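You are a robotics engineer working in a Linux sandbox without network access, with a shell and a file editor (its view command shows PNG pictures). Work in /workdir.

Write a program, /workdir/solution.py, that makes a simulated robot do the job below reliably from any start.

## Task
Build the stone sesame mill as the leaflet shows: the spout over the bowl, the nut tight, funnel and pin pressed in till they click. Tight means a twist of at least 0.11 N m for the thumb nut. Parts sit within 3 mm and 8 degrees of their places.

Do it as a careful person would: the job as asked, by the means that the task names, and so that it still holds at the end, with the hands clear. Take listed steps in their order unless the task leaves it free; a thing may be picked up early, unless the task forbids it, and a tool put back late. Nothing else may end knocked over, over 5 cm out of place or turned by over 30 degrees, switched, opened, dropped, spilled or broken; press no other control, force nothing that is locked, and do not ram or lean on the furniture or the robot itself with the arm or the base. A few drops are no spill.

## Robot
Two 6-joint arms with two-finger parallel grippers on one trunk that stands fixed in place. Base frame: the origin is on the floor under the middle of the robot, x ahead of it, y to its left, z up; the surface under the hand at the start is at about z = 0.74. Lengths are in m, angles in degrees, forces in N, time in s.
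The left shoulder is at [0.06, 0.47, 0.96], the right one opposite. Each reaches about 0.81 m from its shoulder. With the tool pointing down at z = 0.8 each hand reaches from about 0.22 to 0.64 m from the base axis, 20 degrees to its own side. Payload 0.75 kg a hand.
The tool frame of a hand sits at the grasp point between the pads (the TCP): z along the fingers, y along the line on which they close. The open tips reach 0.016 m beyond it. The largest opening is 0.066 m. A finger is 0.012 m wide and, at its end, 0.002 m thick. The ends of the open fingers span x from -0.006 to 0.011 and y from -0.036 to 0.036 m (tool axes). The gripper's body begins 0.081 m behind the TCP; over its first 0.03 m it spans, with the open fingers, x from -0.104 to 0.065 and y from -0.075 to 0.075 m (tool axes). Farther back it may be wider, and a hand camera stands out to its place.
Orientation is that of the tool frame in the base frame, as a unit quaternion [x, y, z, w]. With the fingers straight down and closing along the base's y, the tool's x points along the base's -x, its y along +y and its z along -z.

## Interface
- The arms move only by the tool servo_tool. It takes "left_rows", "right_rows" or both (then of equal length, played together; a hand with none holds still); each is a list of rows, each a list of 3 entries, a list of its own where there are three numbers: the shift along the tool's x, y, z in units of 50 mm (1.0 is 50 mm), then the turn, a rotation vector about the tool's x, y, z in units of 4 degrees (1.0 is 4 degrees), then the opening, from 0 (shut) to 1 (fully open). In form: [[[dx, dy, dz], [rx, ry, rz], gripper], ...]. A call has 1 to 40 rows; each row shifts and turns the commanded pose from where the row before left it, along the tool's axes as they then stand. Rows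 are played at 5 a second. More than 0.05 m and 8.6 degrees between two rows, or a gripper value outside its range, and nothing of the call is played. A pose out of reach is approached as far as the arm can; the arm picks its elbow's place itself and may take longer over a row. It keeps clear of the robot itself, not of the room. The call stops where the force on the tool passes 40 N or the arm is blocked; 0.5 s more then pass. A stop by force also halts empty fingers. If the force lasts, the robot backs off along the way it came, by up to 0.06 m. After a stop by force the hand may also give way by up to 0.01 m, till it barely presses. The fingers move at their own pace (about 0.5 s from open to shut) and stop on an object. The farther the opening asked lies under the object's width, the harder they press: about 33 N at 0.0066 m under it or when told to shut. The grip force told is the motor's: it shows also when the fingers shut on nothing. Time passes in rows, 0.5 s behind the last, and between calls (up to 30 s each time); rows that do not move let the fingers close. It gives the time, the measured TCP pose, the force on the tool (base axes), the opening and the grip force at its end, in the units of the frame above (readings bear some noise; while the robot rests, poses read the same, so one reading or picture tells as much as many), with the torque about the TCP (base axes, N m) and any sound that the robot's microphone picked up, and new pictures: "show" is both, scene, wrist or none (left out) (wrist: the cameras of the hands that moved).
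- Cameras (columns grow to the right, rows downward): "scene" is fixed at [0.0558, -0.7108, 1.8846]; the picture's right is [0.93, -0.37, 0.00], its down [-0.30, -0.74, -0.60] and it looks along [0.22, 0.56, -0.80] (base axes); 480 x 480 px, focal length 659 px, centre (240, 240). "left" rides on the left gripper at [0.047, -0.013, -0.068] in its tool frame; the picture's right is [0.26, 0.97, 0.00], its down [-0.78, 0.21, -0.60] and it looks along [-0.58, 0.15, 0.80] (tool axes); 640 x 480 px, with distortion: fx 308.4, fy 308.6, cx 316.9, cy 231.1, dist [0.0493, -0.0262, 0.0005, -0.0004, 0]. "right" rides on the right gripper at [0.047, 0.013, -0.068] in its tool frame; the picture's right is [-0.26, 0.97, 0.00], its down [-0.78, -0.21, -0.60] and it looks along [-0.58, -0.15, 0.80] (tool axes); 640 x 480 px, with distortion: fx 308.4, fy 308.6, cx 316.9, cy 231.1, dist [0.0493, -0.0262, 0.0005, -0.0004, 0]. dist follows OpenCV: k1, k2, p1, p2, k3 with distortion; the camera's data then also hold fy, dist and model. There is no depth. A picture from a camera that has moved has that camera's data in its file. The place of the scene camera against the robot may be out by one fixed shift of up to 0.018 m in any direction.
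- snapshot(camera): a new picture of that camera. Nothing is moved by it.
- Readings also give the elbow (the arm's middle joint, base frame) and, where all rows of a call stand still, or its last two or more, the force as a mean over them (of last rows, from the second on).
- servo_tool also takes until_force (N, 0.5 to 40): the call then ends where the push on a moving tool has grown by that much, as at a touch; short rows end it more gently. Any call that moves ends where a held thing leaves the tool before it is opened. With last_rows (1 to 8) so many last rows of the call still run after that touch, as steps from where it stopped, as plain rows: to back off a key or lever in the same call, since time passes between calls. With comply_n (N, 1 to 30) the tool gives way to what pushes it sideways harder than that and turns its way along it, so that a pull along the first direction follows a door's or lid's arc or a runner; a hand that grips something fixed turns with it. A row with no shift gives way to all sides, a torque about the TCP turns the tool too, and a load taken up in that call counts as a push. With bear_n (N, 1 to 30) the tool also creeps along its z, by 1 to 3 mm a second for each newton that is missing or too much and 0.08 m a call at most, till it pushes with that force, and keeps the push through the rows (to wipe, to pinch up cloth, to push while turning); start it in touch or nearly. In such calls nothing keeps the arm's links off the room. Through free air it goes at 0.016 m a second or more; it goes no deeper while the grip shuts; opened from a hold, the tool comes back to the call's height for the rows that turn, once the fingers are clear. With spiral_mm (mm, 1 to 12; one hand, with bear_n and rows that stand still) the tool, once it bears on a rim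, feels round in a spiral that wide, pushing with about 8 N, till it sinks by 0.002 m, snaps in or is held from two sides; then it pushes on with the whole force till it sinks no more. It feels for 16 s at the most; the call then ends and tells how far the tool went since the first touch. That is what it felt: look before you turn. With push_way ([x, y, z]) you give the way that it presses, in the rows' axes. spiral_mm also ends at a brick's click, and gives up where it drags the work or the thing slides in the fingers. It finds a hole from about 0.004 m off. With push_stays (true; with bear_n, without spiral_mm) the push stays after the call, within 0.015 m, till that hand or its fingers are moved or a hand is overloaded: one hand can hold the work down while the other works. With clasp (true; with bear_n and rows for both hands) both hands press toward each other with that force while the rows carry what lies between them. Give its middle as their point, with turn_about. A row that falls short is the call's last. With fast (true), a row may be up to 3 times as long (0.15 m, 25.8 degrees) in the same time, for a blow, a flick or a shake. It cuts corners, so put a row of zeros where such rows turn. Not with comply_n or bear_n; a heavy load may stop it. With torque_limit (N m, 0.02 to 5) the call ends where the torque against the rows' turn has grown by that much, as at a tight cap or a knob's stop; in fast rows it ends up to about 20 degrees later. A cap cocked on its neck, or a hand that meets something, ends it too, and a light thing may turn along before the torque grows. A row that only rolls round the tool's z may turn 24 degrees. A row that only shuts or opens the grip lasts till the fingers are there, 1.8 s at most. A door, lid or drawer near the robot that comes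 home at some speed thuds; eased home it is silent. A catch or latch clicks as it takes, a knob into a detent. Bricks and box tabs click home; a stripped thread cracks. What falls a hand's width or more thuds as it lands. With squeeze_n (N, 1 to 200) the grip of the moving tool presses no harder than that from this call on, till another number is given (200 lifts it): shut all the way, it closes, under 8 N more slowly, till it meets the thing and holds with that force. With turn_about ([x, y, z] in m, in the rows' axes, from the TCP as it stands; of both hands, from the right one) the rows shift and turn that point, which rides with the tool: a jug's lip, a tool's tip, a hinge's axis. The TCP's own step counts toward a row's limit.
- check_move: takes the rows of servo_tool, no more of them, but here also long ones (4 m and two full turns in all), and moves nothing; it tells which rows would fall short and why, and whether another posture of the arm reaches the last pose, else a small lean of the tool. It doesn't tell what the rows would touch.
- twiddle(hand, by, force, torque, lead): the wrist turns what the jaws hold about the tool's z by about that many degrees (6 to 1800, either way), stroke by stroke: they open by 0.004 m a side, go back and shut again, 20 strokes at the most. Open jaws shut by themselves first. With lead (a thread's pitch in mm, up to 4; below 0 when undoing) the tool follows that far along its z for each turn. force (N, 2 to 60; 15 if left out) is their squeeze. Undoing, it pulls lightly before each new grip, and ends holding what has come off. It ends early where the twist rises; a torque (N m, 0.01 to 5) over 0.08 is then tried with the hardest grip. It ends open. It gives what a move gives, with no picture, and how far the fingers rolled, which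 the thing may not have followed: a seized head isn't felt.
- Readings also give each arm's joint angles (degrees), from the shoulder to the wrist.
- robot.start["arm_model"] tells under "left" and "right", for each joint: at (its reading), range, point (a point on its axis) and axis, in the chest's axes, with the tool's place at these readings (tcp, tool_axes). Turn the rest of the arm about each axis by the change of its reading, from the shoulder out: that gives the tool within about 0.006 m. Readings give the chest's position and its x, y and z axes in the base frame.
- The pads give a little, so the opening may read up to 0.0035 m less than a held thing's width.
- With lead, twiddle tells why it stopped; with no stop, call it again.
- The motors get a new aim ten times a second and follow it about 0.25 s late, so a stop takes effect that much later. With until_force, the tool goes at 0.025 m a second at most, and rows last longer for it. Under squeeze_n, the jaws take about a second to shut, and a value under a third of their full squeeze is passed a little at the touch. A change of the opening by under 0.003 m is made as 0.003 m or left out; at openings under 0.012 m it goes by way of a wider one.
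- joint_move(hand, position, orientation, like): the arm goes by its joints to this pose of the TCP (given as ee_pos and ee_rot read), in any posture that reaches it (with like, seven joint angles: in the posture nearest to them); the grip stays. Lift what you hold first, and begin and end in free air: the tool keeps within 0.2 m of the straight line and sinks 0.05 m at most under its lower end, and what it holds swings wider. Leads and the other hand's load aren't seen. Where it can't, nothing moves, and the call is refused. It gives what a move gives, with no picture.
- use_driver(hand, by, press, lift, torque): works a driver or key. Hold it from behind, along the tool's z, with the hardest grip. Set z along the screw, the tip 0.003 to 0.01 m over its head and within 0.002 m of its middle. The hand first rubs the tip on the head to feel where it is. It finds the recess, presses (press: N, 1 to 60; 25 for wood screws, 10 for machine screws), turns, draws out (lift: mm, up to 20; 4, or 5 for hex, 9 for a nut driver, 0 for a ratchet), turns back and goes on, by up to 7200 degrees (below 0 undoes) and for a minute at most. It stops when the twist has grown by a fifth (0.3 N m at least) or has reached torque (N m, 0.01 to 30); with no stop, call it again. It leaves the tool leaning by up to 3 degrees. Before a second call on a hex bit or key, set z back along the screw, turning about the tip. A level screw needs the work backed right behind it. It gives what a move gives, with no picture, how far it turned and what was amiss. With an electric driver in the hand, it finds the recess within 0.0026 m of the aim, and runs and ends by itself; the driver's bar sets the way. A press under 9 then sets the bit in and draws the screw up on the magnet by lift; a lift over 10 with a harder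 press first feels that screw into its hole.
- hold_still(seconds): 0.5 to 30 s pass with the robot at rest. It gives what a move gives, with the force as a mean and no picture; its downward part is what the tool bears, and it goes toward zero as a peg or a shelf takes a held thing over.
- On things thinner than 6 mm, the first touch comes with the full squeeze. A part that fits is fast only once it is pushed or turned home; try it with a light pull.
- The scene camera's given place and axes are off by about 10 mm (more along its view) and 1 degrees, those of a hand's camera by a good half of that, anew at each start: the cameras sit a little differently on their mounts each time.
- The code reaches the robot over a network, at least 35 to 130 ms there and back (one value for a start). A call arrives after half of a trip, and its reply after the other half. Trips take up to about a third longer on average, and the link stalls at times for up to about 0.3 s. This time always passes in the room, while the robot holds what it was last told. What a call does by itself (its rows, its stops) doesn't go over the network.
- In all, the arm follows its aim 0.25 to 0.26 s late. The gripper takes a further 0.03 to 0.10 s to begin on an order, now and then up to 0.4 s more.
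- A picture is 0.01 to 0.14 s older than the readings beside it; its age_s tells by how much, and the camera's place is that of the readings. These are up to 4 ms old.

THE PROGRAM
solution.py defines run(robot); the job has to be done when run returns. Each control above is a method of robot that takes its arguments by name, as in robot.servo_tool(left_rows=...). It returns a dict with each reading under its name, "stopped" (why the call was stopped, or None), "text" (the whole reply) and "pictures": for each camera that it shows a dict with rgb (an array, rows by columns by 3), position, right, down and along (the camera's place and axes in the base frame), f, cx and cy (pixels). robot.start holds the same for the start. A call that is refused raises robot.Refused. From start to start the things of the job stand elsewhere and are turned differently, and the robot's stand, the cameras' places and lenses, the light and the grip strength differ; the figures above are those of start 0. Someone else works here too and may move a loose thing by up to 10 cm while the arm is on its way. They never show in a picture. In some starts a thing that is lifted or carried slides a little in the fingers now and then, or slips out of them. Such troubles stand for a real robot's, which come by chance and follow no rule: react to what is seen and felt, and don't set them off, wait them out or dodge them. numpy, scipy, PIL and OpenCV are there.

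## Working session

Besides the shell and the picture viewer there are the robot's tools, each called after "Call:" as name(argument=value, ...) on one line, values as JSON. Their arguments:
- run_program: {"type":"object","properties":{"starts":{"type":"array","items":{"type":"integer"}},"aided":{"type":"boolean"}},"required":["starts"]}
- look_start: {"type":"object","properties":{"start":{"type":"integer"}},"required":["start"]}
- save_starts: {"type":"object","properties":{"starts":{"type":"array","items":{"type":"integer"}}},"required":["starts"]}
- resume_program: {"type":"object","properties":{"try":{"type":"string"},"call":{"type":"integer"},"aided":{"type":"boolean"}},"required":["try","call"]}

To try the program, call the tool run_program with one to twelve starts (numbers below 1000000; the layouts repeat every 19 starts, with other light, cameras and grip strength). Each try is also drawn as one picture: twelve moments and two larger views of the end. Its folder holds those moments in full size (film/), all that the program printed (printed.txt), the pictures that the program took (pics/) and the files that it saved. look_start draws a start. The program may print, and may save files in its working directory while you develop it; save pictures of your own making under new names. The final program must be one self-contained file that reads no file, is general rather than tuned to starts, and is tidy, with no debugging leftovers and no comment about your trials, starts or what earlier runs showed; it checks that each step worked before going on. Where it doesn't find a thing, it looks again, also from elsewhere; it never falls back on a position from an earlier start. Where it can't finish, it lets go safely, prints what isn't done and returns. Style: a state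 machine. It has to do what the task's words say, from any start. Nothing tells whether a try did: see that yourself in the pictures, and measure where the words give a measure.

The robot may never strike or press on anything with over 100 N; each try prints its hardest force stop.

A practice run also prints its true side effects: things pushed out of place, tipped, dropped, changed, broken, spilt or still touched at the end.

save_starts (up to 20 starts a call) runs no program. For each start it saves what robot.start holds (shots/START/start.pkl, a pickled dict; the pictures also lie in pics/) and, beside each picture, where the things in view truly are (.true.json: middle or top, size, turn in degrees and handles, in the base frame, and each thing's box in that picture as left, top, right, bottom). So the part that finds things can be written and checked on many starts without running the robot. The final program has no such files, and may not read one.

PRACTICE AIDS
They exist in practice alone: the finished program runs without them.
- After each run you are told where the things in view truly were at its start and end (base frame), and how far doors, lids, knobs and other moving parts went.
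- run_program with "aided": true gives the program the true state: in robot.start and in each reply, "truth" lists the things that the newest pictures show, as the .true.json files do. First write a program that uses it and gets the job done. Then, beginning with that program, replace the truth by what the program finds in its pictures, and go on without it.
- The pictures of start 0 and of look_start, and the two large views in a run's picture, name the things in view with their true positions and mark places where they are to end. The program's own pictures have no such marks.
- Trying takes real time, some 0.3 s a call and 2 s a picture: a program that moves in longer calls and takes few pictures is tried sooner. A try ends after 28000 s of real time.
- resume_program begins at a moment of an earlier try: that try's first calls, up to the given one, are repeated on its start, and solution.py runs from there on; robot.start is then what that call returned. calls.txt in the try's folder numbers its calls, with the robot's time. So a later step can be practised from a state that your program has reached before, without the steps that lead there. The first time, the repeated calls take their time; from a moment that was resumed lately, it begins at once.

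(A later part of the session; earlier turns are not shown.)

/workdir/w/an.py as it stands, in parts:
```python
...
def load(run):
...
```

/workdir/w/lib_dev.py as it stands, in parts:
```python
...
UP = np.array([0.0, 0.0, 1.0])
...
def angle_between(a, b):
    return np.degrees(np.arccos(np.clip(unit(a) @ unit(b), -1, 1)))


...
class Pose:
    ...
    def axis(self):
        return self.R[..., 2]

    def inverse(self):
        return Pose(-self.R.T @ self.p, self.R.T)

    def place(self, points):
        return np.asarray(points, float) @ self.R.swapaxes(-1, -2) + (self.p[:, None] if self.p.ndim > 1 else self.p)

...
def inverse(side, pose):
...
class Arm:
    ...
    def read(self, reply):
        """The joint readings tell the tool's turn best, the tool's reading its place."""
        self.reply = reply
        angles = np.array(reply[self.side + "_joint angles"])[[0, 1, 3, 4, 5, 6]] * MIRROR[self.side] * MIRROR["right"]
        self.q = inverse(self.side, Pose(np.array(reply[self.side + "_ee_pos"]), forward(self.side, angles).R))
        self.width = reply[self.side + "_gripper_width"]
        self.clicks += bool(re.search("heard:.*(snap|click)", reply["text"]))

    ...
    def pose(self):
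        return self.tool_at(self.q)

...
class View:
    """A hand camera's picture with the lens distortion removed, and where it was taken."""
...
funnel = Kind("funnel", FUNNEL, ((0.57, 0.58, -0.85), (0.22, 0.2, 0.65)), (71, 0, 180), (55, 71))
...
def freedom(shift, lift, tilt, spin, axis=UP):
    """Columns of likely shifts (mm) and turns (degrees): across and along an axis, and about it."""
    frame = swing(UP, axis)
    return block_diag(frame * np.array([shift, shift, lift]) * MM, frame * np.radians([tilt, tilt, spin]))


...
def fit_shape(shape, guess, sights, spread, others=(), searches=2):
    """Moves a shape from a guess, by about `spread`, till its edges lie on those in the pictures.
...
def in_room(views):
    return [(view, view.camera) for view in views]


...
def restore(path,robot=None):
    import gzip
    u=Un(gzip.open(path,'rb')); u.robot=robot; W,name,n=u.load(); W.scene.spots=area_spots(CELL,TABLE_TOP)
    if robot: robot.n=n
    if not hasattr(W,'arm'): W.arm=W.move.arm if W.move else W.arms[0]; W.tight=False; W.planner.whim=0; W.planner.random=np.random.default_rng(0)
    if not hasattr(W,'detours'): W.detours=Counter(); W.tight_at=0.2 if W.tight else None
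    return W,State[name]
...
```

```bash
cd /workdir; cut -c1-260 runs/047_start149/log.txt | sed -n 1,110p; cat w/dev.py
```

```text
SURVEY  n 0 t 0
   refit base sup 0.45 n 705 moved [ 0.2 -0.6  0.2] [ 0. -0. -0.]
   refit base sup 0.48 n 127 moved [ 0.4 -0.1 -0.5] [-0.1 -0.1 -0.1]
   refit base sup 0.46 n 103 moved [-0.1 -0.   0.1] [ 0. -0.  0.]
   refit base sup 0.52 n 95 moved [ 0.1  0.2 -0.1] [ 0. -0.  0.]
   refit base sup 0.43 n 124 moved [0.1 0.2 0.5] [-0. -0. -0.]
   refit base sup 0.41 n 130 moved [ 0.  -0.2 -0. ] [0.  0.1 0.1]
   refit base sup 0.52 n 125 moved [-0.2  0.1  0.1] [ 0.  0. -0.]
   find fittings board [([0.456, -0.215, 0.741], 1.15, 0.4, 0.432)] None
   find millstone board [([0.452, 0.38, 0.74], 0.569, 0.49, 0.37), ([0.384, 0.385, 0.74], 0.25, 0.3, 0.149)] None
   find catch pan [([0.401, 0.409, 0.755], 0.85, 0.59, 0.548)] [0.399, 0.395, 0.756]
   find runner stone [([0.541, 0.299, 0.769], 0.47, 0.46, 0.317), ([0.573, 0.495, 0.764], 0.334, 0.26, 0.151)] [0.54, 0.299, 0.769]
   find furrowed stone [([0.573, 0.496, 0.766], 0.343, 0.38, 0.22)] [0.571, 0.496, 0.766]
   find bowl [([0.388, -0.414, 0.757], 0.36, 0.76, 0.453)] [0.385, -0.414, 0.757]
   find funnel [([0.627, 0.031, 0.752], 0.171, 0.55, 0.228)] [0.625, 0.031, 0.752]
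   find wooden grip [([0.488, -0.297, 0.771], 0.861, 0.59, 0.551)] [0.485, -0.297, 0.771]
   find brass collar [([0.562, -0.348, 0.75], 0.854, 0.39, 0.361)] [0.56, -0.348, 0.751]
   find thumb nut [([0.614, -0.04, 0.747], 0.895, 0.69, 0.653)] [0.612, -0.04, 0.748]
   find handle pin [([0.425, -0.273, 0.75], 0.387, 0.45, 0.277), ([0.55, 0.247, 0.746], 0.176, 0.45, 0.188), ([0.524, 0.169, 0.747], 0.163, 0.11, 0.044)] [0.42, -0.27, 0.756]
CHOOSE  n 53 t 107
LOCATE funnel n 53 t 110
   inspect funnel left sup 0.36 moved [ 0.5  0.6 -0. ] tilt 71 yaw 163.4  hover 0.2 [0.6275 0.0318 0.7522] [0.625, 0.031, 0.752] -107.0
PLAN funnel n 57 t 126
   move 4.8 left False lean 36 [-9.2 -3.3 46.3]
PICK funnel n 57 t 127
   refit base sup 0.45 n 109 moved [1.  2.2 0.9] [ 0.   0.  -0.3]
   refit funnel sup 0.49 n 116 moved [-1.  -0.4  0.7] [0.  0.1 0. ]
   refit funnel sup 0.28 n 364 moved [ 0.1 -0.4 -0.2] [ 0.   0.1 -0.2]
      down 14 lag [ 1.3 -1.7  3.9] dq [-0.03 -0.02 -0.59 -0.15  0.25  0.12] F [-12.5, 10.8, 3.7] M [0.2, 0.24, 0.02] w 44.0 n 62
      down 0 lag [ 0.5 -1.6  2.4] dq [-0.05 -0.   -0.38 -0.21  0.12  0.18] F [-14.6, 12.3, 4.8] M [0.05, 0.18, 0.08] w 44.0 n 63
      down 14 lag [-0.4 -0.   1.4] dq [-0.03 -0.22  0.16  0.06  0.11 -0.09] F [-12.6, 10.8, 4.9] M [0.22, 0.21, -0.03] w 44.0 n 65
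      down 0 lag [-0.2 -0.1 -0.4] dq [-0.01  0.06 -0.05 -0.02  0.03 -0.09] F [-14.7, 11.7, 5.6] M [0.13, 0.33, 0.04] w 44.0 n 66
   refit funnel sup 0.24 n 460 moved [ 0.1 -0.4 -0.2] [ 0.   0.1 -0.2]
      shut lag [ 0.6 -1.7  0.9] dq [-0.04  0.08 -0.14 -0.23 -0.4   0.26] F [-5.3, 4.2, 4.6] M [0.12, 0.3, 0.07] w 31.7 n 68
   in hand sup 0.49/0.50 [-20.1  -0.   42.8] moved [ 2.2  0.2 -0.9] [-0.1 -0.8 -0. ] wide [ 2.5  0.1 -0.7] [ 0.1 -0.3 -0. ] w 31.7 n 69 70
CARRY funnel n 70 t 144
      over lag [ 2.6 -0.   0.9] dq [ 0.09 -0.11 -0.12  0.12 -0.34  0.44] F [-0.5, -1.2, 2.2] M [0.11, -0.31, 0.09] w 31.7 n 72
   in hand sup 0.54/0.55 [-20.1  -0.   42.8] moved [ 2.4  0.3 -0.8] [ 0.1 -0.5 -0.4] wide [ 2.8  0.2 -0.4] [ 0.1  0.2 -0.2] w 31.7 n 70 70
LOWER funnel n 73 t 154
      h 20.9 stuck 0 lag [ 1.4 -0.8  0.5] dq [-0.09 -0.06 -0.11  0.07 -0.34 -0.46] F [0.2, -0.6, 4.9] M [0.01, 0.18, -0.24] w 31.7 n 74
      h 1.0 stuck 0 lag [ 1.1 -0.9  2. ] dq [ 0.04 -0.22 -0.02 -0.29 -0.01  0.56] F [-6.1, 6.5, 11.8] M [0.06, 0.0, -0.12] w 31.7 n 75
      h 0.9 stuck 1 lag [ 1.4 -1.3  5.6] dq [ 0.1  -0.73  0.08 -0.23  0.27 -0.02] F [-5.2, 6.9, 14.3] M [0.18, 0.16, -0.15] w 31.7 n 76
RELEASE funnel n 76 t 158
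      eased lag [ 1.5 -1.5  0.7] dq [ 0.09  0.07 -0.07 -0.96 -0.05  0.7 ] F [-1.7, 1.6, 4.3] M [-0.18, 0.19, 0.05] w 31.7 n 77
CHOOSE funnel n 79 t 163
LOCATE bowl n 79 t 163
   inspect bowl right sup 0.68 moved [ 0.4 -0.5 -0.4] tilt 0 yaw 0.0  hover 0.2 [ 0.388  -0.4147  0.7565] [0.385, -0.414, 0.757] -145.0
PLAN bowl n 84 t 174
   move 5.9 right True lean 20 [ 0.5  1.4 36.8]
AIM bowl n 84 t 174
   refit base sup 0.51 n 167 moved [ 0.1 -0.3 -0.2] [ 0. -0.  0.]
PICK bowl n 88 t 181
   refit base sup 0.42 n 150 moved [-0.6  0.   0.2] [-0.1  0.  -0.3]
   refit bowl sup 0.69 n 192 moved [0.2 0.2 0.1] [ 0.1 -0.   0. ]
   refit bowl sup 0.65 n 488 moved [ 0.1  0.  -0.1] [-0.  0. -0.]
      down 14 lag [-0.4 -1.1 -0.2] dq [-0.1  -0.08  0.22 -0.22 -0.18 -0.14] F [2.0, 2.1, 4.9] M [-0.12, 0.22, -0.11] w 66.0 n 93
      down 0 lag [-0.7 -0.6  1.6] dq [-0.03 -0.32  0.13  0.06  0.26 -0.18] F [0.9, 0.5, 4.4] M [-0.1, 0.22, -0.12] w 66.0 n 94
      down 14 lag [1.4 0.3 0.1] dq [-0.08  0.1  -0.27  0.1   0.04  0.17] F [1.1, 0.7, 4.1] M [-0.1, 0.25, -0.13] w 66.0 n 96
      down 0 lag [-0.2 -0.1 -1.2] dq [-0.08  0.3  -0.2   0.26  0.17 -0.52] F [-2.6, -0.3, 4.7] M [-0.12, 0.26, -0.11] w 66.0 n 97
   refit bowl sup 0.62 n 691 moved [ 0.2  0.  -0.2] [-0. -0. -0.]
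      shut lag [-0.2 -0.1 -1.3] dq [-0.08  0.31 -0.2   0.25  0.15 -0.42] F [0.6, -0.4, 4.0] M [-0.1, 0.28, -0.1] w 53.9 n 99
   in hand sup 0.57/0.59 [13.4  0.4 33. ] moved [-0.   0.3 -0. ] [ 0.1 -0.1 -0. ] wide [-0.1  0.3 -0. ] [ 0.  -0.1 -0. ] w 53.9 n 161 161
CARRY bowl n 101 t 200
      over lag [-1.7 -0.6 -4.9] dq [ 0.13  0.51 -0.12 -0.09  0.33  0.43] F [-11.9, -15.5, 0.9] M [0.28, -0.15, 0.0] w 53.9 n 102
   in hand sup 0.63/0.64 [13.4  0.4 33. ] moved [ 0.2  0.2 -0.2] [ 0.2  0.  -0.1] wide [ 0.2  0.2 -0.2] [ 0.2  0.1 -0.1] w 53.9 n 161 161
   refit base sup 0.42 n 150 moved [-0.6  0.1  0.1] [-0.  -0.  -0.3]
ENTER bowl n 104 t 209
      down 14 lag [-1.1  0.8  1.3] dq [ 0.16 -0.03 -0.23 -0.05  0.41 -0.27] F [-0.4, -0.1, 3.6] M [-0.19, 0.23, -0.08] w 53.9 n 105
      down 0 lag [0.2 1.8 1.6] dq [ 0.03 -0.19  0.15  0.12 -0.54 -0.08] F [1.5, 2.0, 3.0] M [-0.24, 0.12, -0.01] w 53.9 n 106
      down 14 lag [ 0.2 -1.2  0.2] dq [-0.16 -0.2   0.33  0.26 -0.18 -0.7 ] F [1.8, 2.5, 4.4] M [-0.16, 0.2, -0.07] w 53.9 n 108
      down 0 lag [ 1.1 -1.3 -0.3] dq [-0.12 -0.16  0.45 -0.25 -0.48  0.14] F [0.7, 1.8, 4.0] M [-0.15, 0.23, -0.08] w 53.9 n 109
      down 14 lag [-0.2 -0.1  1.2] dq [-0.07 -0.02 -0.26  0.36  0.43 -0.01] F [2.2, 2.3, 3.9] M [-0.18, 0.24, -0.07] w 53.9 n 111
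      down 0 lag [0.3 0.5 0.4] dq [-0.03  0.24 -0.6   0.28  0.57  0.08] F [1.4, 1.2, 4.2] M [-0.17, 0.21, -0.06] w 53.9 n 112
      probe 0 0 h -0.3 tilt 0.1 truth [0.455, -0.018, 0.779] lag [ 0.8 -0.5  3.3] dq [ 0.04 -0.26 -0.12 -0.41  0.42  0.06] F [-5.6, -6.8, 9.6] M [-0.16, 0.24, -0.06] w 53.9 n 114
RELEASE bowl n 114 t 225
      eased lag [ 0.7 -0.   1.1] dq [ 0.11  0.   -0.16 -0.61  0.2   0.47] F [1.9, 2.2, 6.4] M [-0.08, 0.26, -0.05] w 53.9 n 115
VERIFY bowl n 117 t 231
   refit base sup 0.53 n 140 moved [-0.2  0.3 -0. ] [-0.  0.  0.]
   refit bowl sup 0.67 n 270 moved [ 0.5 -0.2  0.2] [ 0.1 -0.2 -0. ]
   TRUTH base [0.456, 0.057, 0.826] -91.0 0 | sesame bowl [110.   0.  39.] yaw 60 tilt 0
CHOOSE bowl n 122 t 236
import pickle, time, os, json
np.set_printoptions(precision=4, suppress=True, linewidth=170)
def plog(*a):
    with open('log.txt','a') as f: print(*a,file=f)
TRUTH={}
class Tap:
    "counts calls and keeps the truth"
    def __init__(s,robot):
        s.r=robot; s.start=robot.start; s.Refused=robot.Refused; s.n=0; s.note(robot.start); s.pics=[]
    def note(s,rep):
        for t in rep.get('truth',[]) or []: TRUTH[t['name']]=t
    def __getattr__(s,name):
        f=getattr(s.r,name)
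        def call(**kw):
            if s.n>1500: raise RuntimeError('too many calls')
            rep=f(**kw); s.n+=1; s.note(rep)
            t=rep.get('text','')
            odd=[l for l in t.split('\n') if not l.startswith(('left_','right_','chest','time','taken')) and 'joints allow' not in l and 'stops so far' not in l]
            if odd or rep.get('stopped'): plog('   call',s.n,name,odd or rep.get('stopped'))
            return rep
        return call
def strip(arm):
    a=object.__new__(Arm); a.__dict__.update({k:v for k,v in arm.__dict__.items() if k not in('robot','reply')}); return a
def dumpviews(name,arms,views,**extra):
    A={a.side:{k:v for k,v in a.__dict__.items() if k not in('robot','reply','mount')}|{'mount':(a.mount.p,a.mount.R)} for a in arms}
    V=[dict(side=v.arm.side,K=v.K,rgb=cv2.imencode('.png',v.rgb)[1],q=v.q,width=v.width) for v in views]
    pickle.dump(dict(arms=A,views=V,truth=dict(TRUTH),**extra),open(name,'wb'))
def loadviews(name):
    D=pickle.load(open(name,'rb')); arms={}
    for s,d in D['arms'].items():
        a=object.__new__(Arm); a.load=0; a.__dict__.update(d); a.mount=Pose(*d['mount']); arms[s]=a
    V=[]
    for d in D['views']:
        v=object.__new__(View); v.arm=arms[d['side']]; v.K=d['K']; v.rgb=cv2.imdecode(d['rgb'],1); v.q=d['q']; v.width=d['width']; V.append(v)
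    return arms,V,D

T0=time.time(); KEEP=[]; HERE='/workdir/w/'
TN={bowl:'sesame bowl',pan:'catch pan',bed:'furrowed millstone',runner:'runner stone',collar:'brass collar',nut:'thumb nut',funnel:'copper funnel',pin:'handle pin',grip:'wooden grip'}
KINDS={k.name:k for k in FIXED+LOOSE}
def st(arm,tag): plog('     ',tag,'lag',(arm.lag*1e3).round(1),'dq',(arm.q-arm.goal).round(2),'F',arm.reply[arm.side+'_force'],'M',arm.reply[arm.side+'_moment'],'w %.1f'%(arm.width*1e3),'n',arm.robot.n)
def truth_rel(W,kinds):
    if 'truth' not in W.robot.start: return
    W.robot.snapshot(camera='scene')
    if 'mill base' not in TRUTH: plog('   no base in truth'); return
    b=TRUTH['mill base']; B=upright(np.array(b['centre'])-about_z(b['yaw'])[:,0]*.035-[0,0,.086],b['yaw'])
    plog('   TRUTH base',b['centre'],b['yaw'],b['tilt'],*['| %s %s yaw %.0f tilt %d'%(n,(B.local(t['centre'])*1e3).round(0),wrapped(t['yaw']-b['yaw']),t['tilt']) for n,t in TRUTH.items() if n in [TN[k] for k in kinds]])
class Pk(pickle.Pickler):
    def persistent_id(s,o):
        if isinstance(o,Kind): return ('kind',o.name)
        if isinstance(o,Tap): return ('robot',)
        if isinstance(o,State): return ('state',o.name)
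        if isinstance(o,type) and o.__name__ in ('Pose','Arm','Scene','Planner','Move','Builder','View','Fit'): return ('class',o.__name__)
class Un(pickle.Unpickler):
    robot=None
    def persistent_load(s,i): return KINDS[i[1]] if i[0]=='kind' else State[i[1]] if i[0]=='state' else s.robot if i[0]=='robot' else globals()[i[1]]
def light(W):
    for a in W.arms: a.reply={k:v for k,v in a.reply.items() if k!='pictures'}
def checkpoint(W,state):
    if state.name in ('CHOOSE','TIGHTEN','ENTER','PRESS','FINISH','RECOVER','PLAN'):
        light(W); os.makedirs('ck',exist_ok=True)
        import gzip
        with gzip.open('ck/%d_%s_%s.pkl'%(W.robot.n,state.name,W.kind.name.split()[0] if W.kind else ''),'wb',1) as f:
            spots=W.scene.spots; W.scene.spots=None
            try: Pk(f).dump((W,state.name,W.robot.n))
            except Exception as e: plog('   no checkpoint',e)
            W.scene.spots=spots
def restore(path,robot=None):
    import gzip
    u=Un(gzip.open(path,'rb')); u.robot=robot; W,name,n=u.load(); W.scene.spots=area_spots(CELL,TABLE_TOP)
    if robot: robot.n=n
    if not hasattr(W,'arm'): W.arm=W.move.arm if W.move else W.arms[0]; W.tight=False; W.planner.whim=0; W.planner.random=np.random.default_rng(0)
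    if not hasattr(W,'detours'): W.detours=Counter(); W.tight_at=0.2 if W.tight else None
    return W,State[name]
def dumpkeep(W):
    views=list({id(v):v for _,_,vs in KEEP for v in vs}.values())
    dumpviews('v.pkl',W.arms,views,keep=[(k.name,(p.p,p.R),[[id(x) for x in views].index(id(v)) for v in vs]) for k,p,vs in KEEP])
def sideviews(W):
    kind,arm=W.kind,W.move.arm
    if kind not in (nut,funnel,pin,grip): return
    ob=W.partner(arm); sg=1 if ob.side=='right' else -1; vs=[]; part=arm.pose@W.move.held; W.scene.poses[kind]=part
    for tl in W.planner.vantages(ob,part.p,.2,[(10*sg,45),(-35*sg,45)]):
        W.go(ob,ob.joints_for(tl)); vs.append(ob.snapshot())
    W.park(ob); plog('   expected off',((part.p-W.move.goal.p)*1e3).round(1))
    W.refit(kind,vs,freedom(1.5,1.5,1,1),1); W.refit(SEATS[kind].on,vs,freedom(1,1,.2,.5),1)
def devrun(robot):
    robot=Tap(robot); path=open(HERE+'resume.txt').read().strip()
    W,state=restore(path,robot) if path else (Builder(robot),State.SURVEY)
    try: W.run(state)
    except Exception as e:
        import traceback; plog('CRASH',traceback.format_exc()); print('CRASH',repr(e))
    finally: dumpkeep(W)
```

```bash
cd /workdir; sed -n 140,175p runs/046_start149/calls.txt; cat runs/046_start149/pics/152_left.json; cat src/30_view.py; cat src/42_parts.py
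```

```text
140 286.3 s snapshot
141 291.5 s servo_tool
142 291.6 s snapshot
143 293.4 s servo_tool
144 293.5 s snapshot
145 299.7 s servo_tool
146 304.8 s servo_tool
147 304.9 s snapshot
148 308.7 s servo_tool
149 308.9 s snapshot
150 313.4 s servo_tool
151 313.5 s snapshot
152 316.8 s servo_tool
153 316.9 s snapshot
154 320.1 s servo_tool
155 320.2 s snapshot
156 323.4 s servo_tool
157 323.5 s snapshot
158 327.5 s servo_tool
159 327.6 s snapshot
160 331.9 s servo_tool
161 331.9 s snapshot
162 337.2 s servo_tool
163 337.3 s snapshot
164 341.4 s servo_tool
165 341.5 s snapshot
166 350.2 s servo_tool
167 351.6 s servo_tool
168 351.7 s snapshot
169 352.9 s servo_tool
170 353.0 s snapshot
171 354.9 s servo_tool
172 356.5 s servo_tool
173 356.6 s snapshot
174 358.5 s servo_tool
175 360.5 s servo_tool
{"position": [0.5199, 0.0346, 0.7977], "right": [0.0931, 0.9782, -0.1853], "down": [0.2026, 0.1637, 0.9655], "along": [0.9748, -0.1275, -0.1829], "f": 308.4, "cx": 316.9, "cy": 231.1, "fy": 308.6, "dist": [0.0493, -0.0262, 0.0005, -0.0004, 0], "model": "radial", "age_s": 0.086}# ---------------------------------------------------------------- pictures

# Cross-sections of one finger in mm: tool z, least and greatest x, inner and outer y from the pad's face.
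FINGER = np.array([[16.5, -2.5, 9, 0, 2.5], [0, -7, 13.5, 0.5, 10], [-20, -13, 19.5, 2, 22],
                   [-40, -19, 26, 3, 42], [-50, -22, 31, 4, 52], [-62, -26, 30, 5, 52]])


def finger_corners(width, depths):
    """Corners of both fingers' cross-sections at the given tool z (mm): finger, depth, corner, xyz."""
    x0, x1, y0, y1 = (np.interp(-depths, -FINGER[:, 0], column) for column in FINGER[:, 1:].T)
    corners = [(x0, y0), (x1, y0), (x0, y1), (x1 - 0.1 * (y1 - y0), y1)]
    one = np.stack([np.c_[x, y, depths] for x, y in corners], 1) * MM + [0, width / 2, 0]
    return np.stack([one, one * [1, -1, 1]])


class View:
    """A hand camera's picture with the lens distortion removed, and where it was taken."""

    def __init__(self, arm, picture):
        self.arm, self.width = arm, arm.width
        self.K = np.array([[picture["f"], 0, picture["cx"] - 0.5], [0, picture["fy"], picture["cy"] - 0.5], [0, 0, 1]])
        maps = cv2.initUndistortRectifyMap(self.K, np.array(picture["dist"]), None, self.K,
                                           picture["rgb"].shape[1::-1], cv2.CV_32FC1)
        self.rgb = cv2.remap(np.ascontiguousarray(picture["rgb"]), *maps, cv2.INTER_CUBIC,
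                             borderMode=cv2.BORDER_REPLICATE)
        given = Pose(picture["position"] - arm.picture_shift, camera_axes(picture))
        self.q = inverse(arm.side, given @ arm.mount.inverse())

    @property
    def tool(self):
        return self.arm.tool_at(self.q)

    @property
    def camera(self):
        return self.tool @ self.arm.camera_mount()

    def pixels(self, in_camera):
        depth = np.maximum(in_camera[..., 2:], 0.005)
        return in_camera[..., :2] / depth * self.K.diagonal()[:2] + self.K[:2, 2]

    def project(self, points):
        return self.pixels(self.camera.local(points))

    def finger_mask(self, margin):
        mask = np.zeros(self.rgb.shape[:2], np.uint8)
        depths = np.linspace(FINGER[0, 0], FINGER[-1, 0], 17)
        for finger in self.pixels(self.arm.camera_mount().local(finger_corners(self.width, depths))):
            for near, far in zip(finger, finger[1:]):
                cv2.fillConvexPoly(mask, cv2.convexHull(np.round(np.vstack([near, far])).astype(np.int32)), 1)
        return cv2.dilate(mask, np.ones((2 * margin + 1,) * 2, np.uint8)) > 0

    @cached_property
    def clear(self):
        """Pixels that show the room rather than the fingers or the rim left by the lens correction."""
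        return np.pad(~self.finger_mask(3)[8:-8, 10:-10], ((8, 8), (10, 10)))

    @cached_property
    def features(self):
        """Rays at unit depth and descriptors of the surface marks in the picture."""
        grey = cv2.cvtColor(self.rgb, cv2.COLOR_RGB2GRAY).astype(np.float32)
        detail = grey - cv2.GaussianBlur(grey, (0, 0), 12)
        even = detail / (np.sqrt(cv2.GaussianBlur(detail ** 2, (0, 0), 12)) + 6)
        sift = cv2.SIFT_create(1200, contrastThreshold=0.025, enable_precise_upscale=True)
        free = np.pad(~self.finger_mask(22)[12:-12, 12:-12], 12).astype(np.uint8)
        spots, descriptors = sift.detectAndCompute(np.clip(128 + 50 * even, 0, 255).astype(np.uint8), free)
        if not spots:
            return np.zeros((0, 2)), None
        rays = (np.array([spot.pt for spot in spots]) - self.K[:2, 2]) / self.K.diagonal()[:2]
        return rays, np.sqrt(descriptors / descriptors.sum(1, keepdims=True))

    def shows(self, pixels, clouds=()):
        """Which pixels show the room, other than the things that these clouds of points outline."""
        clear = self.clear.astype(np.uint8) if len(clouds) else self.clear
        for cloud in clouds:
            cv2.fillConvexPoly(clear, cv2.convexHull(np.int32(np.clip(self.project(cloud), -9999, 9999))), 0)
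        column, row = np.moveaxis(np.clip(np.round(pixels), 0, np.array(self.rgb.shape[1::-1]) - 1).astype(int), -1, 0)
        return clear[row, column] > 0


def sample(image, pixels):
    """Bilinear samples of an image at an array of pixel positions with at least two leading axes."""
    flat = pixels.reshape(len(pixels), -1, 2).astype(np.float32)
    values = cv2.remap(image, flat, None, cv2.INTER_LINEAR, borderMode=cv2.BORDER_REPLICATE)
    return values.reshape(pixels.shape[:-1] + image.shape[2:])


# ---------------------------------------------------------------- the mill's parts

def square(side, height):
    return rectangle(-side / 2, side / 2, side / 2, height)


def board(length, width, posts=()):
    """A board with round posts on it, each given by x, y, radius and top."""
    return Shape([], [(rectangle(-length / 2, length / 2, width / 2, 7.5), UP)]
                 + [(ring(radius, top, x) + [0, y, 0], UP) for x, y, radius, top in posts],
                 [(0, 0, length / 2, width / 2, 0, 8)] + [(x, y, 0, 0, radius, top) for x, y, radius, top in posts])


FITTINGS_BOARD = board(250, 270, [(-62, 32, 12, 18), (-62, 32, 6.2, 18), (12, 32, 12, 18), (12, 32, 6.2, 18),
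                                  (82, 32, 4.5, 22)])
STONE_BOARD = board(260, 270)
BASE = Shape([(0, 22), (37, 22), (33, 64.5), (31.5, 66), (6, 66), (6, 152), (4, 154), (4, 171), (3, 172), (0, 172)],
             [(rectangle(-79.5, 149.5, 74.5, 21), UP), (ring(26, 24, 110), UP)]
             + [([(x, y, 66), (x, y, 104)], (x, y, 0)) for x in (-7, 7) for y in (-7, 7)],
             [(35, 0, 115, 75, 0, 22), (0, 0, 7, 7, 0, 104)])
BOWL = Shape([(0, 0), (21.5, 0), (29, 33), (28.8, 33.4), (25.8, 33.4), (19.5, 3), (0, 3)])
PAN = Shape([(0, 0), (62, 0), (70, 15.5), (69.8, 16), (66.3, 16), (58.7, 4.2), (19.8, 4.2), (19.8, 13.4),
             (19.5, 14), (0, 14)],
            [(square(14.6, 14), UP), (rectangle(72, 98, 13, 12.7)[:2], UP), (rectangle(72, 98, 13, 12.7)[2:4], UP)],
            [(82, 0, 16, 13, 0, 13)], notch=12)
# Points on the spout, and as many beside it.
SPOUT = np.array([[(x, y, z) for x in (76, 82, 88, 94) for y, z in ((-outer, 10), (-inner, 4), (inner, 4), (outer, 10))]
                  for inner, outer in ((5, 12), (24, 30))]) * MM
BED = Shape([(0, 0), (49.7, 0), (49.7, 23), (48.7, 24), (15.1, 24), (15.1, 35.4), (14.5, 36), (0, 36)],
            [(square(14.8, 36), UP)])
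RUNNER = Shape([(6.4, 0), (50, 0), (50, 26.4), (48.3, 28.1), (20, 28.1), (20, 41.4), (19.4, 42), (6.4, 42)],
               [(ring(6.2, 28.1, x, 12), UP) for x in (-36, 36)])
# The runner's two holes look alike. The dark flecks on its top tell them apart: x is toward the hole for the pin.
FLECKS = np.array([(x, y, 28.1) for x, y in [
    (20, -24), (10, 34), (28, -12), (-12, -26), (29, 22), (29, 13), (1, 30), (8, 24), (2, 38), (-4, -30), (18, 15),
    (-32, 18), (22, 26), (-26, -24), (-11, -38), (36, 13), (-22, 8), (-8, 22), (-14, 30), (-26, -7)]]) * MM
COLLAR = Shape([(6.5, 0), (12.6, 0), (12.8, 0.2), (12.8, 11.6), (12.6, 11.8), (6.5, 11.8)])
NUT = Shape([(4.1, 0), (8.8, 0), (8.8, 5), (13.9, 5), (14.5, 5.6), (14.5, 14.9), (13.4, 16), (4.1, 16)])
FUNNEL = Shape([(0, 0), (4.4, 0), (5.65, 2.5), (5.65, 11.8), (8.7, 11.8), (8.7, 13.4), (16.55, 31.4), (16.7, 43.7),
                (0, 43.7)], [(ring(15.6, 43.7), UP)])
PIN = Shape([(0, 0), (4.6, 0), (5.8, 1.5), (5.8, 12), (9, 12), (9, 16), (5, 16), (5, 53), (3, 56), (0, 56)])
GRIP = Shape([(0, 0), (9.7, 0), (11.2, 21), (11, 41.8), (7.8, 46), (0, 46)])


@dataclass(frozen=True, eq=False)
class Kind:
    """What is known of a thing beforehand.

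    `tone` is the mean and spread of its log red/green, green/blue and brightness against the table's;
    its axis rests at one of `tilts` on flat ground and about one of `props` where it leans on something;
    `period` is the turn that leaves it looking alike.
    """
    name: str
    shape: Shape
    tone: tuple
    tilts: tuple = (0,)
    props: tuple = ()
    period: int = 0

    @property
    def small(self):
        return self.shape.extent < 0.025


TABLE_TOP = 0.74
TABLE_TONE = ((0.0, 0.0, -0.05), (0.03, 0.03, 0.25))
WOOD_TONE = ((0.18, 0.14, -0.42), (0.04, 0.04, 0.2))
STONE_TONE = ((0.03, 0.03, -0.2), (0.025, 0.025, 0.3))

base = Kind("base", BASE, ((0.01, -0.04, -0.68), (0.03, 0.03, 0.25)), period=360)
fittings_board = Kind("fittings board", FITTINGS_BOARD, WOOD_TONE, period=360)
stone_board = Kind("millstone board", STONE_BOARD, WOOD_TONE, period=180)
bowl = Kind("bowl", BOWL, ((-0.02, 0.02, -0.05), (0.03, 0.03, 0.4)), (0,), (16,))
pan = Kind("catch pan", PAN, ((0.43, 0.23, -0.65), (0.11, 0.11, 0.4)), (0,), (5,), 360)
bed = Kind("furrowed stone", BED, STONE_TONE, (0,), (7,), 90)
runner = Kind("runner stone", RUNNER, STONE_TONE, (0,), (7,), 360)
collar = Kind("brass collar", COLLAR, ((0.27, 0.9, -0.75), (0.1, 0.3, 0.5)), (0, 90), (25, 48))
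nut = Kind("thumb nut", NUT, ((0.0, -0.03, -0.8), (0.035, 0.035, 0.35)), (0, 180), (22, 45, 90))
funnel = Kind("funnel", FUNNEL, ((0.57, 0.58, -0.85), (0.22, 0.2, 0.65)), (71, 0, 180), (55, 71))
pin = Kind("handle pin", PIN, ((0.06, 0.04, -0.3), (0.05, 0.05, 0.5)), (96, 0), (80, 96))
grip = Kind("wooden grip", GRIP, ((0.38, 0.41, -0.4), (0.055, 0.08, 0.35)), (0, 90), (80,))

FIXED = (base, fittings_board, stone_board)
LOOSE = (pan, runner, bed, bowl, funnel, grip, collar, nut, pin)
```

```bash
cd /workdir; ls runs/047_start149/pics | grep png | sed -n 24,36p; python - <<'E'
from PIL import Image
import glob
a=['runs/046_start149/pics/%s_left.png'%n for n in ('134','139','152')]
b=sorted(glob.glob('runs/047_start149/pics/*_left.png'))
print(b[12:])
b=[f for f in b if int(f.split('/')[-1][:3])>60][:6]
fs=a+b
W=Image.new('RGB',(1920,1440))
for k,f in enumerate(fs): W.paste(Image.open(f),(k%3*640,k//3*480))
W.save('w/t0.png'); print(fs)
E
```

```text
059_right.png
063_left.png
065_left.png
068_left.png
071_left.png
073_left.png
076_right.png
078_left.png
085_left.png
088_left.png
092_left.png
103_right.png
105_right.png
['runs/047_start149/pics/068_left.png', 'runs/047_start149/pics/071_left.png', 'runs/047_start149/pics/073_left.png', 'runs/047_start149/pics/078_left.png', 'runs/047_start149/pics/085_left.png', 'runs/047_start149/pics/088_left.png', 'runs/047_start149/pics/092_left.png', 'runs/047_start149/pics/112_left.png', 'runs/047_start149/pics/128_left.png']
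['runs/046_start149/pics/134_left.png', 'runs/046_start149/pics/139_left.png', 'runs/046_start149/pics/152_left.png', 'runs/047_start149/pics/063_left.png', 'runs/047_start149/pics/065_left.png', 'runs/047_start149/pics/068_left.png', 'runs/047_start149/pics/071_left.png', 'runs/047_start149/pics/073_left.png', 'runs/047_start149/pics/078_left.png']
```

View /workdir/w/t0.png

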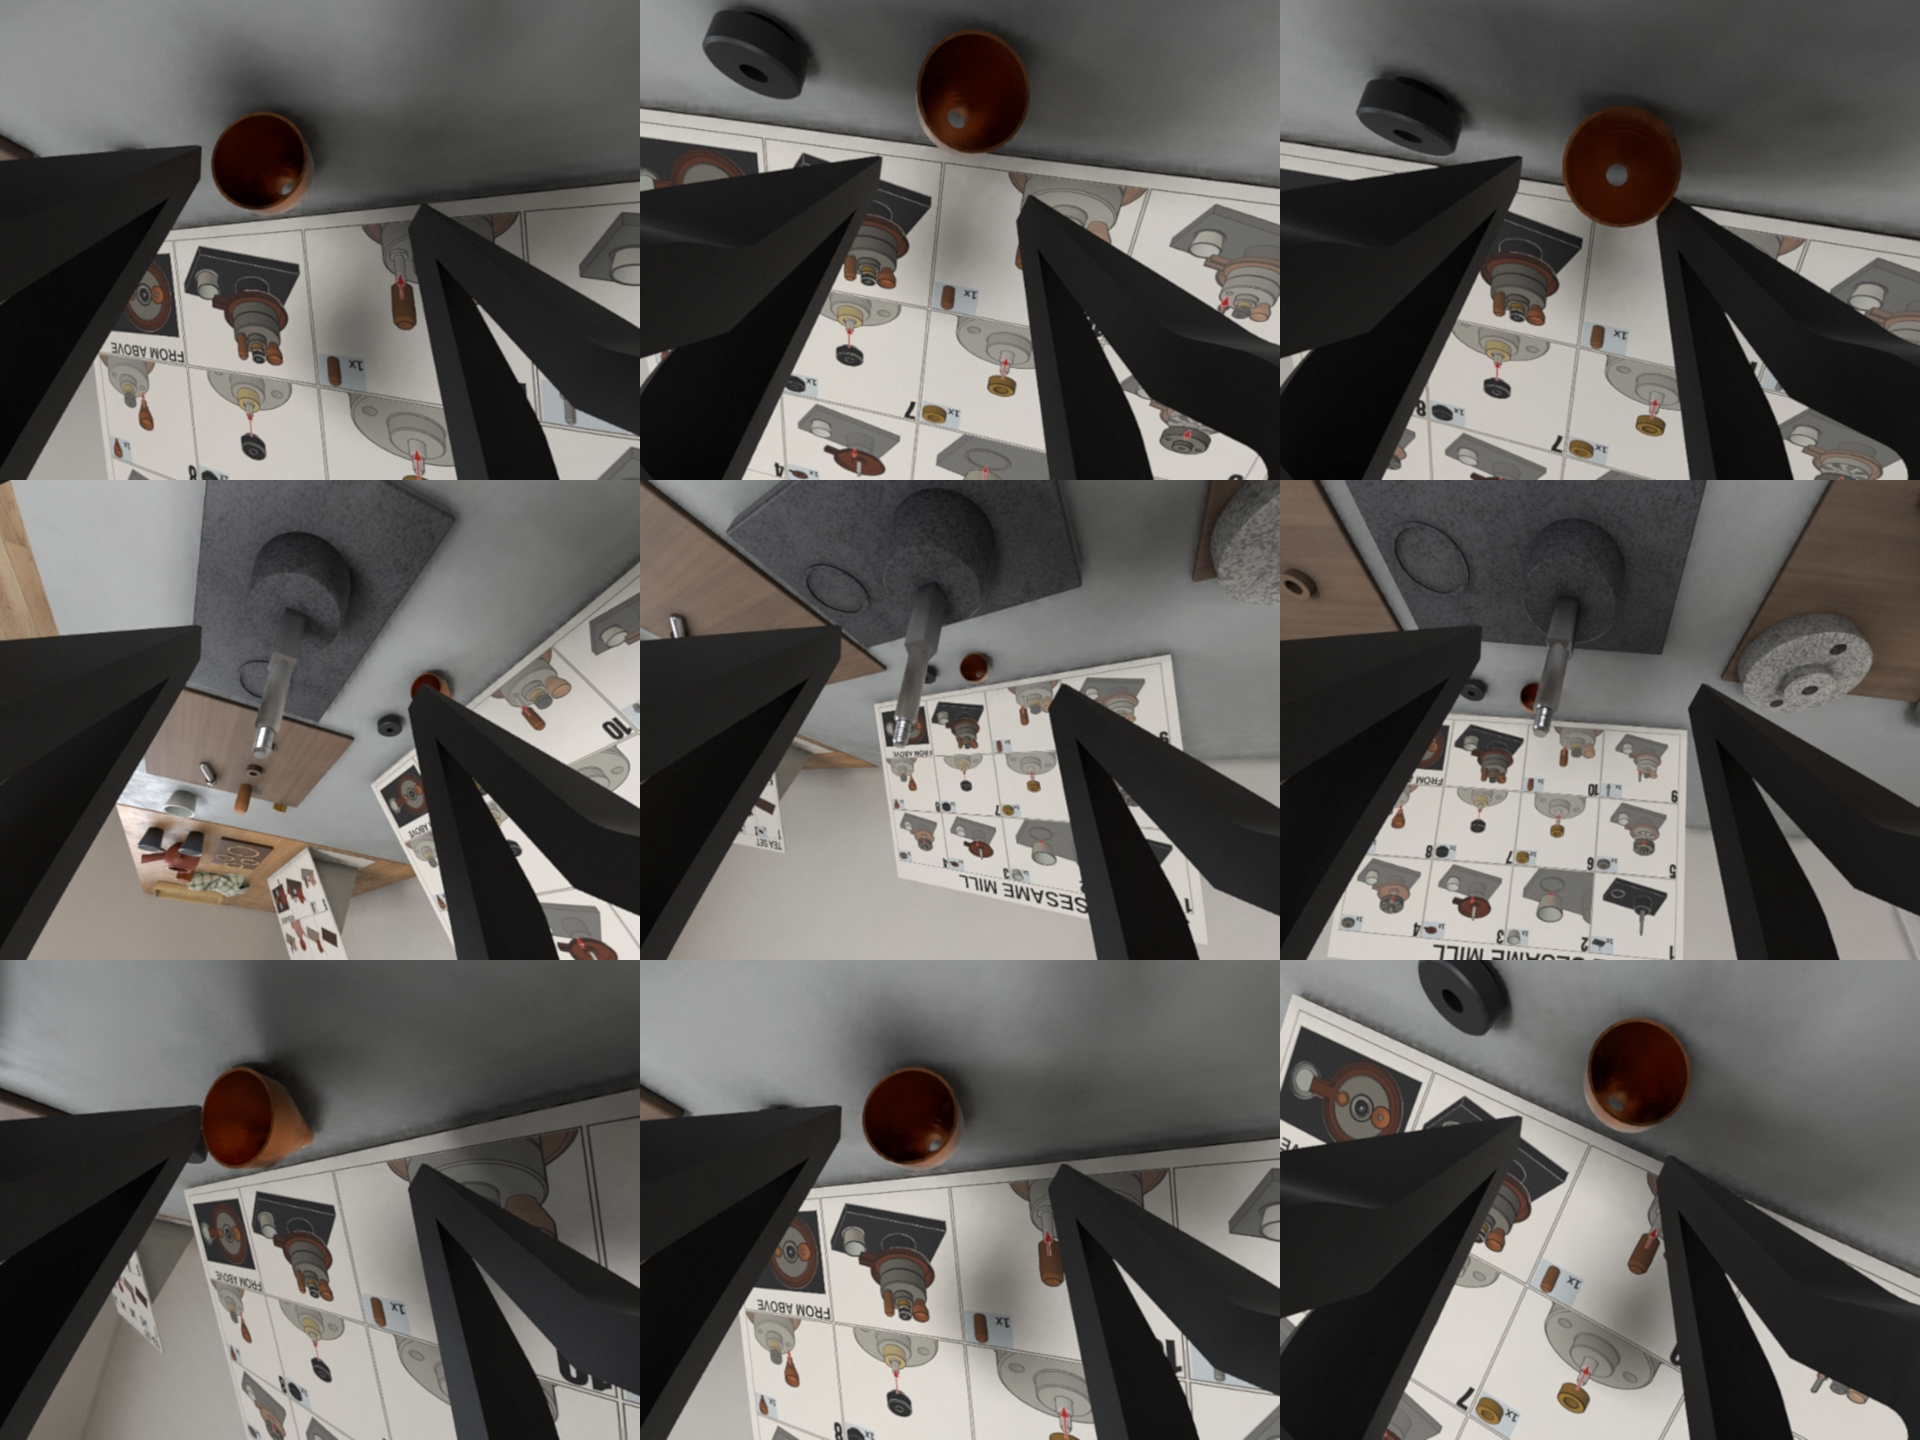

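```bash
cd /workdir; cat src/*.py w/dev.py > w/lib_dev.py; ls runs/047_start149/ck; cat > w/g1.py <<'E'
import json,glob
from PIL import Image
exec(open('w/lib_dev.py').read())
plog=print
W,s=restore(sorted(glob.glob('runs/047_start149/ck/*PLAN_funnel*'))[0])
L=W.arms[0]
def view(run,n,width):
    f=glob.glob(f'runs/{run}/pics/{n:03d}_*.json')[0]; d=json.load(open(f))
    d={k:np.array(v) if isinstance(v,list) else v for k,v in d.items()}; d['rgb']=np.array(Image.open(f[:-4]+'png').convert('RGB'))
    a=W.arms[0 if 'left' in f else 1]; a.width=width; return View(a,d)
F=W.scene.poses[funnel]; print(F.p,F.axis, 'errors',L.errors.round(2))
for run,ns in (('046_start149',(132,134,139,152)),('047_start149',(71,73,78,85,88))):
  for n in ns:
    v=view(run,n,.044 if n in(139,152,78,85) else .066)
    t=v.tool; g=F.inverse()@t
    fit=fit_shape(funnel.shape,F,in_room([v]),freedom(1.5,.7,.5,2),[],1)
    print(run,n,'q',v.q.round(1),'tool',t.p.round(4),'z',t.axis.round(2),'y',t.R[:,1].round(2),'in part',(g.p*1e3).round(1),'lean %.0f'%angle_between(g.axis,-UP),'sup %.2f'%fit.support,((fit.pose.p-F.p)*1e3).round(1))
    print('     band in tool',((t.inverse()@F).place([0,0,.038])*1e3).round(1))
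E
python w/g1.py
```

```text
104_ENTER_bowl.pkl
122_CHOOSE_bowl.pkl
53_CHOOSE_.pkl
57_PLAN_funnel.pkl
79_CHOOSE_funnel.pkl
84_PLAN_bowl.pkl
[0.6472 0.0257 0.745 ] [-0.9016  0.2793  0.3304] errors [ 0.69  0.18 -0.4  -1.76  0.04  1.81  0.02  2.33  2.32  0.38  0.37  0.02  0.01  0.08  0.12]
046_start149 132 q [-31.7  73.6  40.4 -29.3  35.   45.5] tool [0.6114 0.0703 0.7689] z [ 0.32 -0.54 -0.78] y [ 0.85  0.53 -0.02] in part [ -6.9 -32.   52.7] lean 46 sup 0.44 [-0.2  0.2  0.2]
     band in tool [-15.8 -16.5  27.6]
046_start149 134 q [-37.2  74.5  31.1   0.7  45.    0.3] tool [0.6075 0.0613 0.7885] z [ 0.39 -0.31 -0.87] y [0.62 0.79 0.  ] in part [-25.  -22.2  60.1] lean 44 sup 0.50 [-0.9  0.   0.5]
     band in tool [ -1.8 -16.3  36.6]
046_start149 139 q [-44.2  73.   36.5  34.   36.4 -50. ] tool [0.607  0.0373 0.8018] z [ 0.65 -0.18 -0.74] y [0.27 0.96 0.  ] in part [-39.8   0.9  58.2] lean 28 sup 0.45 [-0.9 -0.5  0.3]
     band in tool [25.3  0.6 36.7]
046_start149 152 q [-44.8  75.7  35.9  35.8  33.5 -52.7] tool [0.6041 0.0289 0.7797] z [ 0.65 -0.2  -0.73] y [ 0.28  0.96 -0.01] in part [-18.8   9.8  51.2] lean 28 sup 0.42 [-1.1 -1.2  0. ]
     band in tool [10.4 10.  20.4]
047_start149 71 q [-31.4  72.8  39.2 -28.3  35.7  45.1] tool [0.6188 0.0705 0.7851] z [ 0.34 -0.54 -0.77] y [0.85 0.53 0.  ] in part [-24.5 -34.3  51.3] lean 45 sup 0.45 [-0.1  0.4  0.3]
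     band in tool [ -2.4 -23.1  37.7]
047_start149 73 q [-37.3  74.6  30.3   0.2  45.7   0.7] tool [0.6066 0.0588 0.7909] z [ 0.38 -0.31 -0.87] y [ 0.62  0.78 -0.01] in part [-27.2 -19.6  61. ] lean 44 sup 0.47 [-0.7  0.2  0.4]
     band in tool [  0.1 -13.5  38.3]
047_start149 78 q [-39.   71.   38.2   4.   33.3 -37. ] tool [0.6082 0.042  0.8041] z [ 0.49 -0.36 -0.79] y [ 0.17  0.93 -0.32] in part [-41.8  -4.   59.2] lean 36 sup 0.48 [-1.  -0.4  0.7]
     band in tool [20.4 10.5 41.1]
047_start149 85 q [-39.1  75.3  36.5   3.8  30.7 -36.8] tool [0.609  0.0401 0.7684] z [ 0.49 -0.37 -0.79] y [ 0.17  0.93 -0.32] in part [-8.6 -2.4 46.2] lean 36 sup 0.46 [-0.9 -0.7  0.2]
     band in tool [ 2.3  0.7 11.9]
047_start149 88 q [-39.1  72.2  37.3   3.5  33.3 -36.3] tool [0.6075 0.0404 0.7947] z [ 0.49 -0.36 -0.79] y [ 0.17  0.93 -0.32] in part [-32.9  -2.3  56.3] lean 37 sup 0.02 [2.8 0.8 0.8]
     band in tool [14.5  9.  33.6]
```

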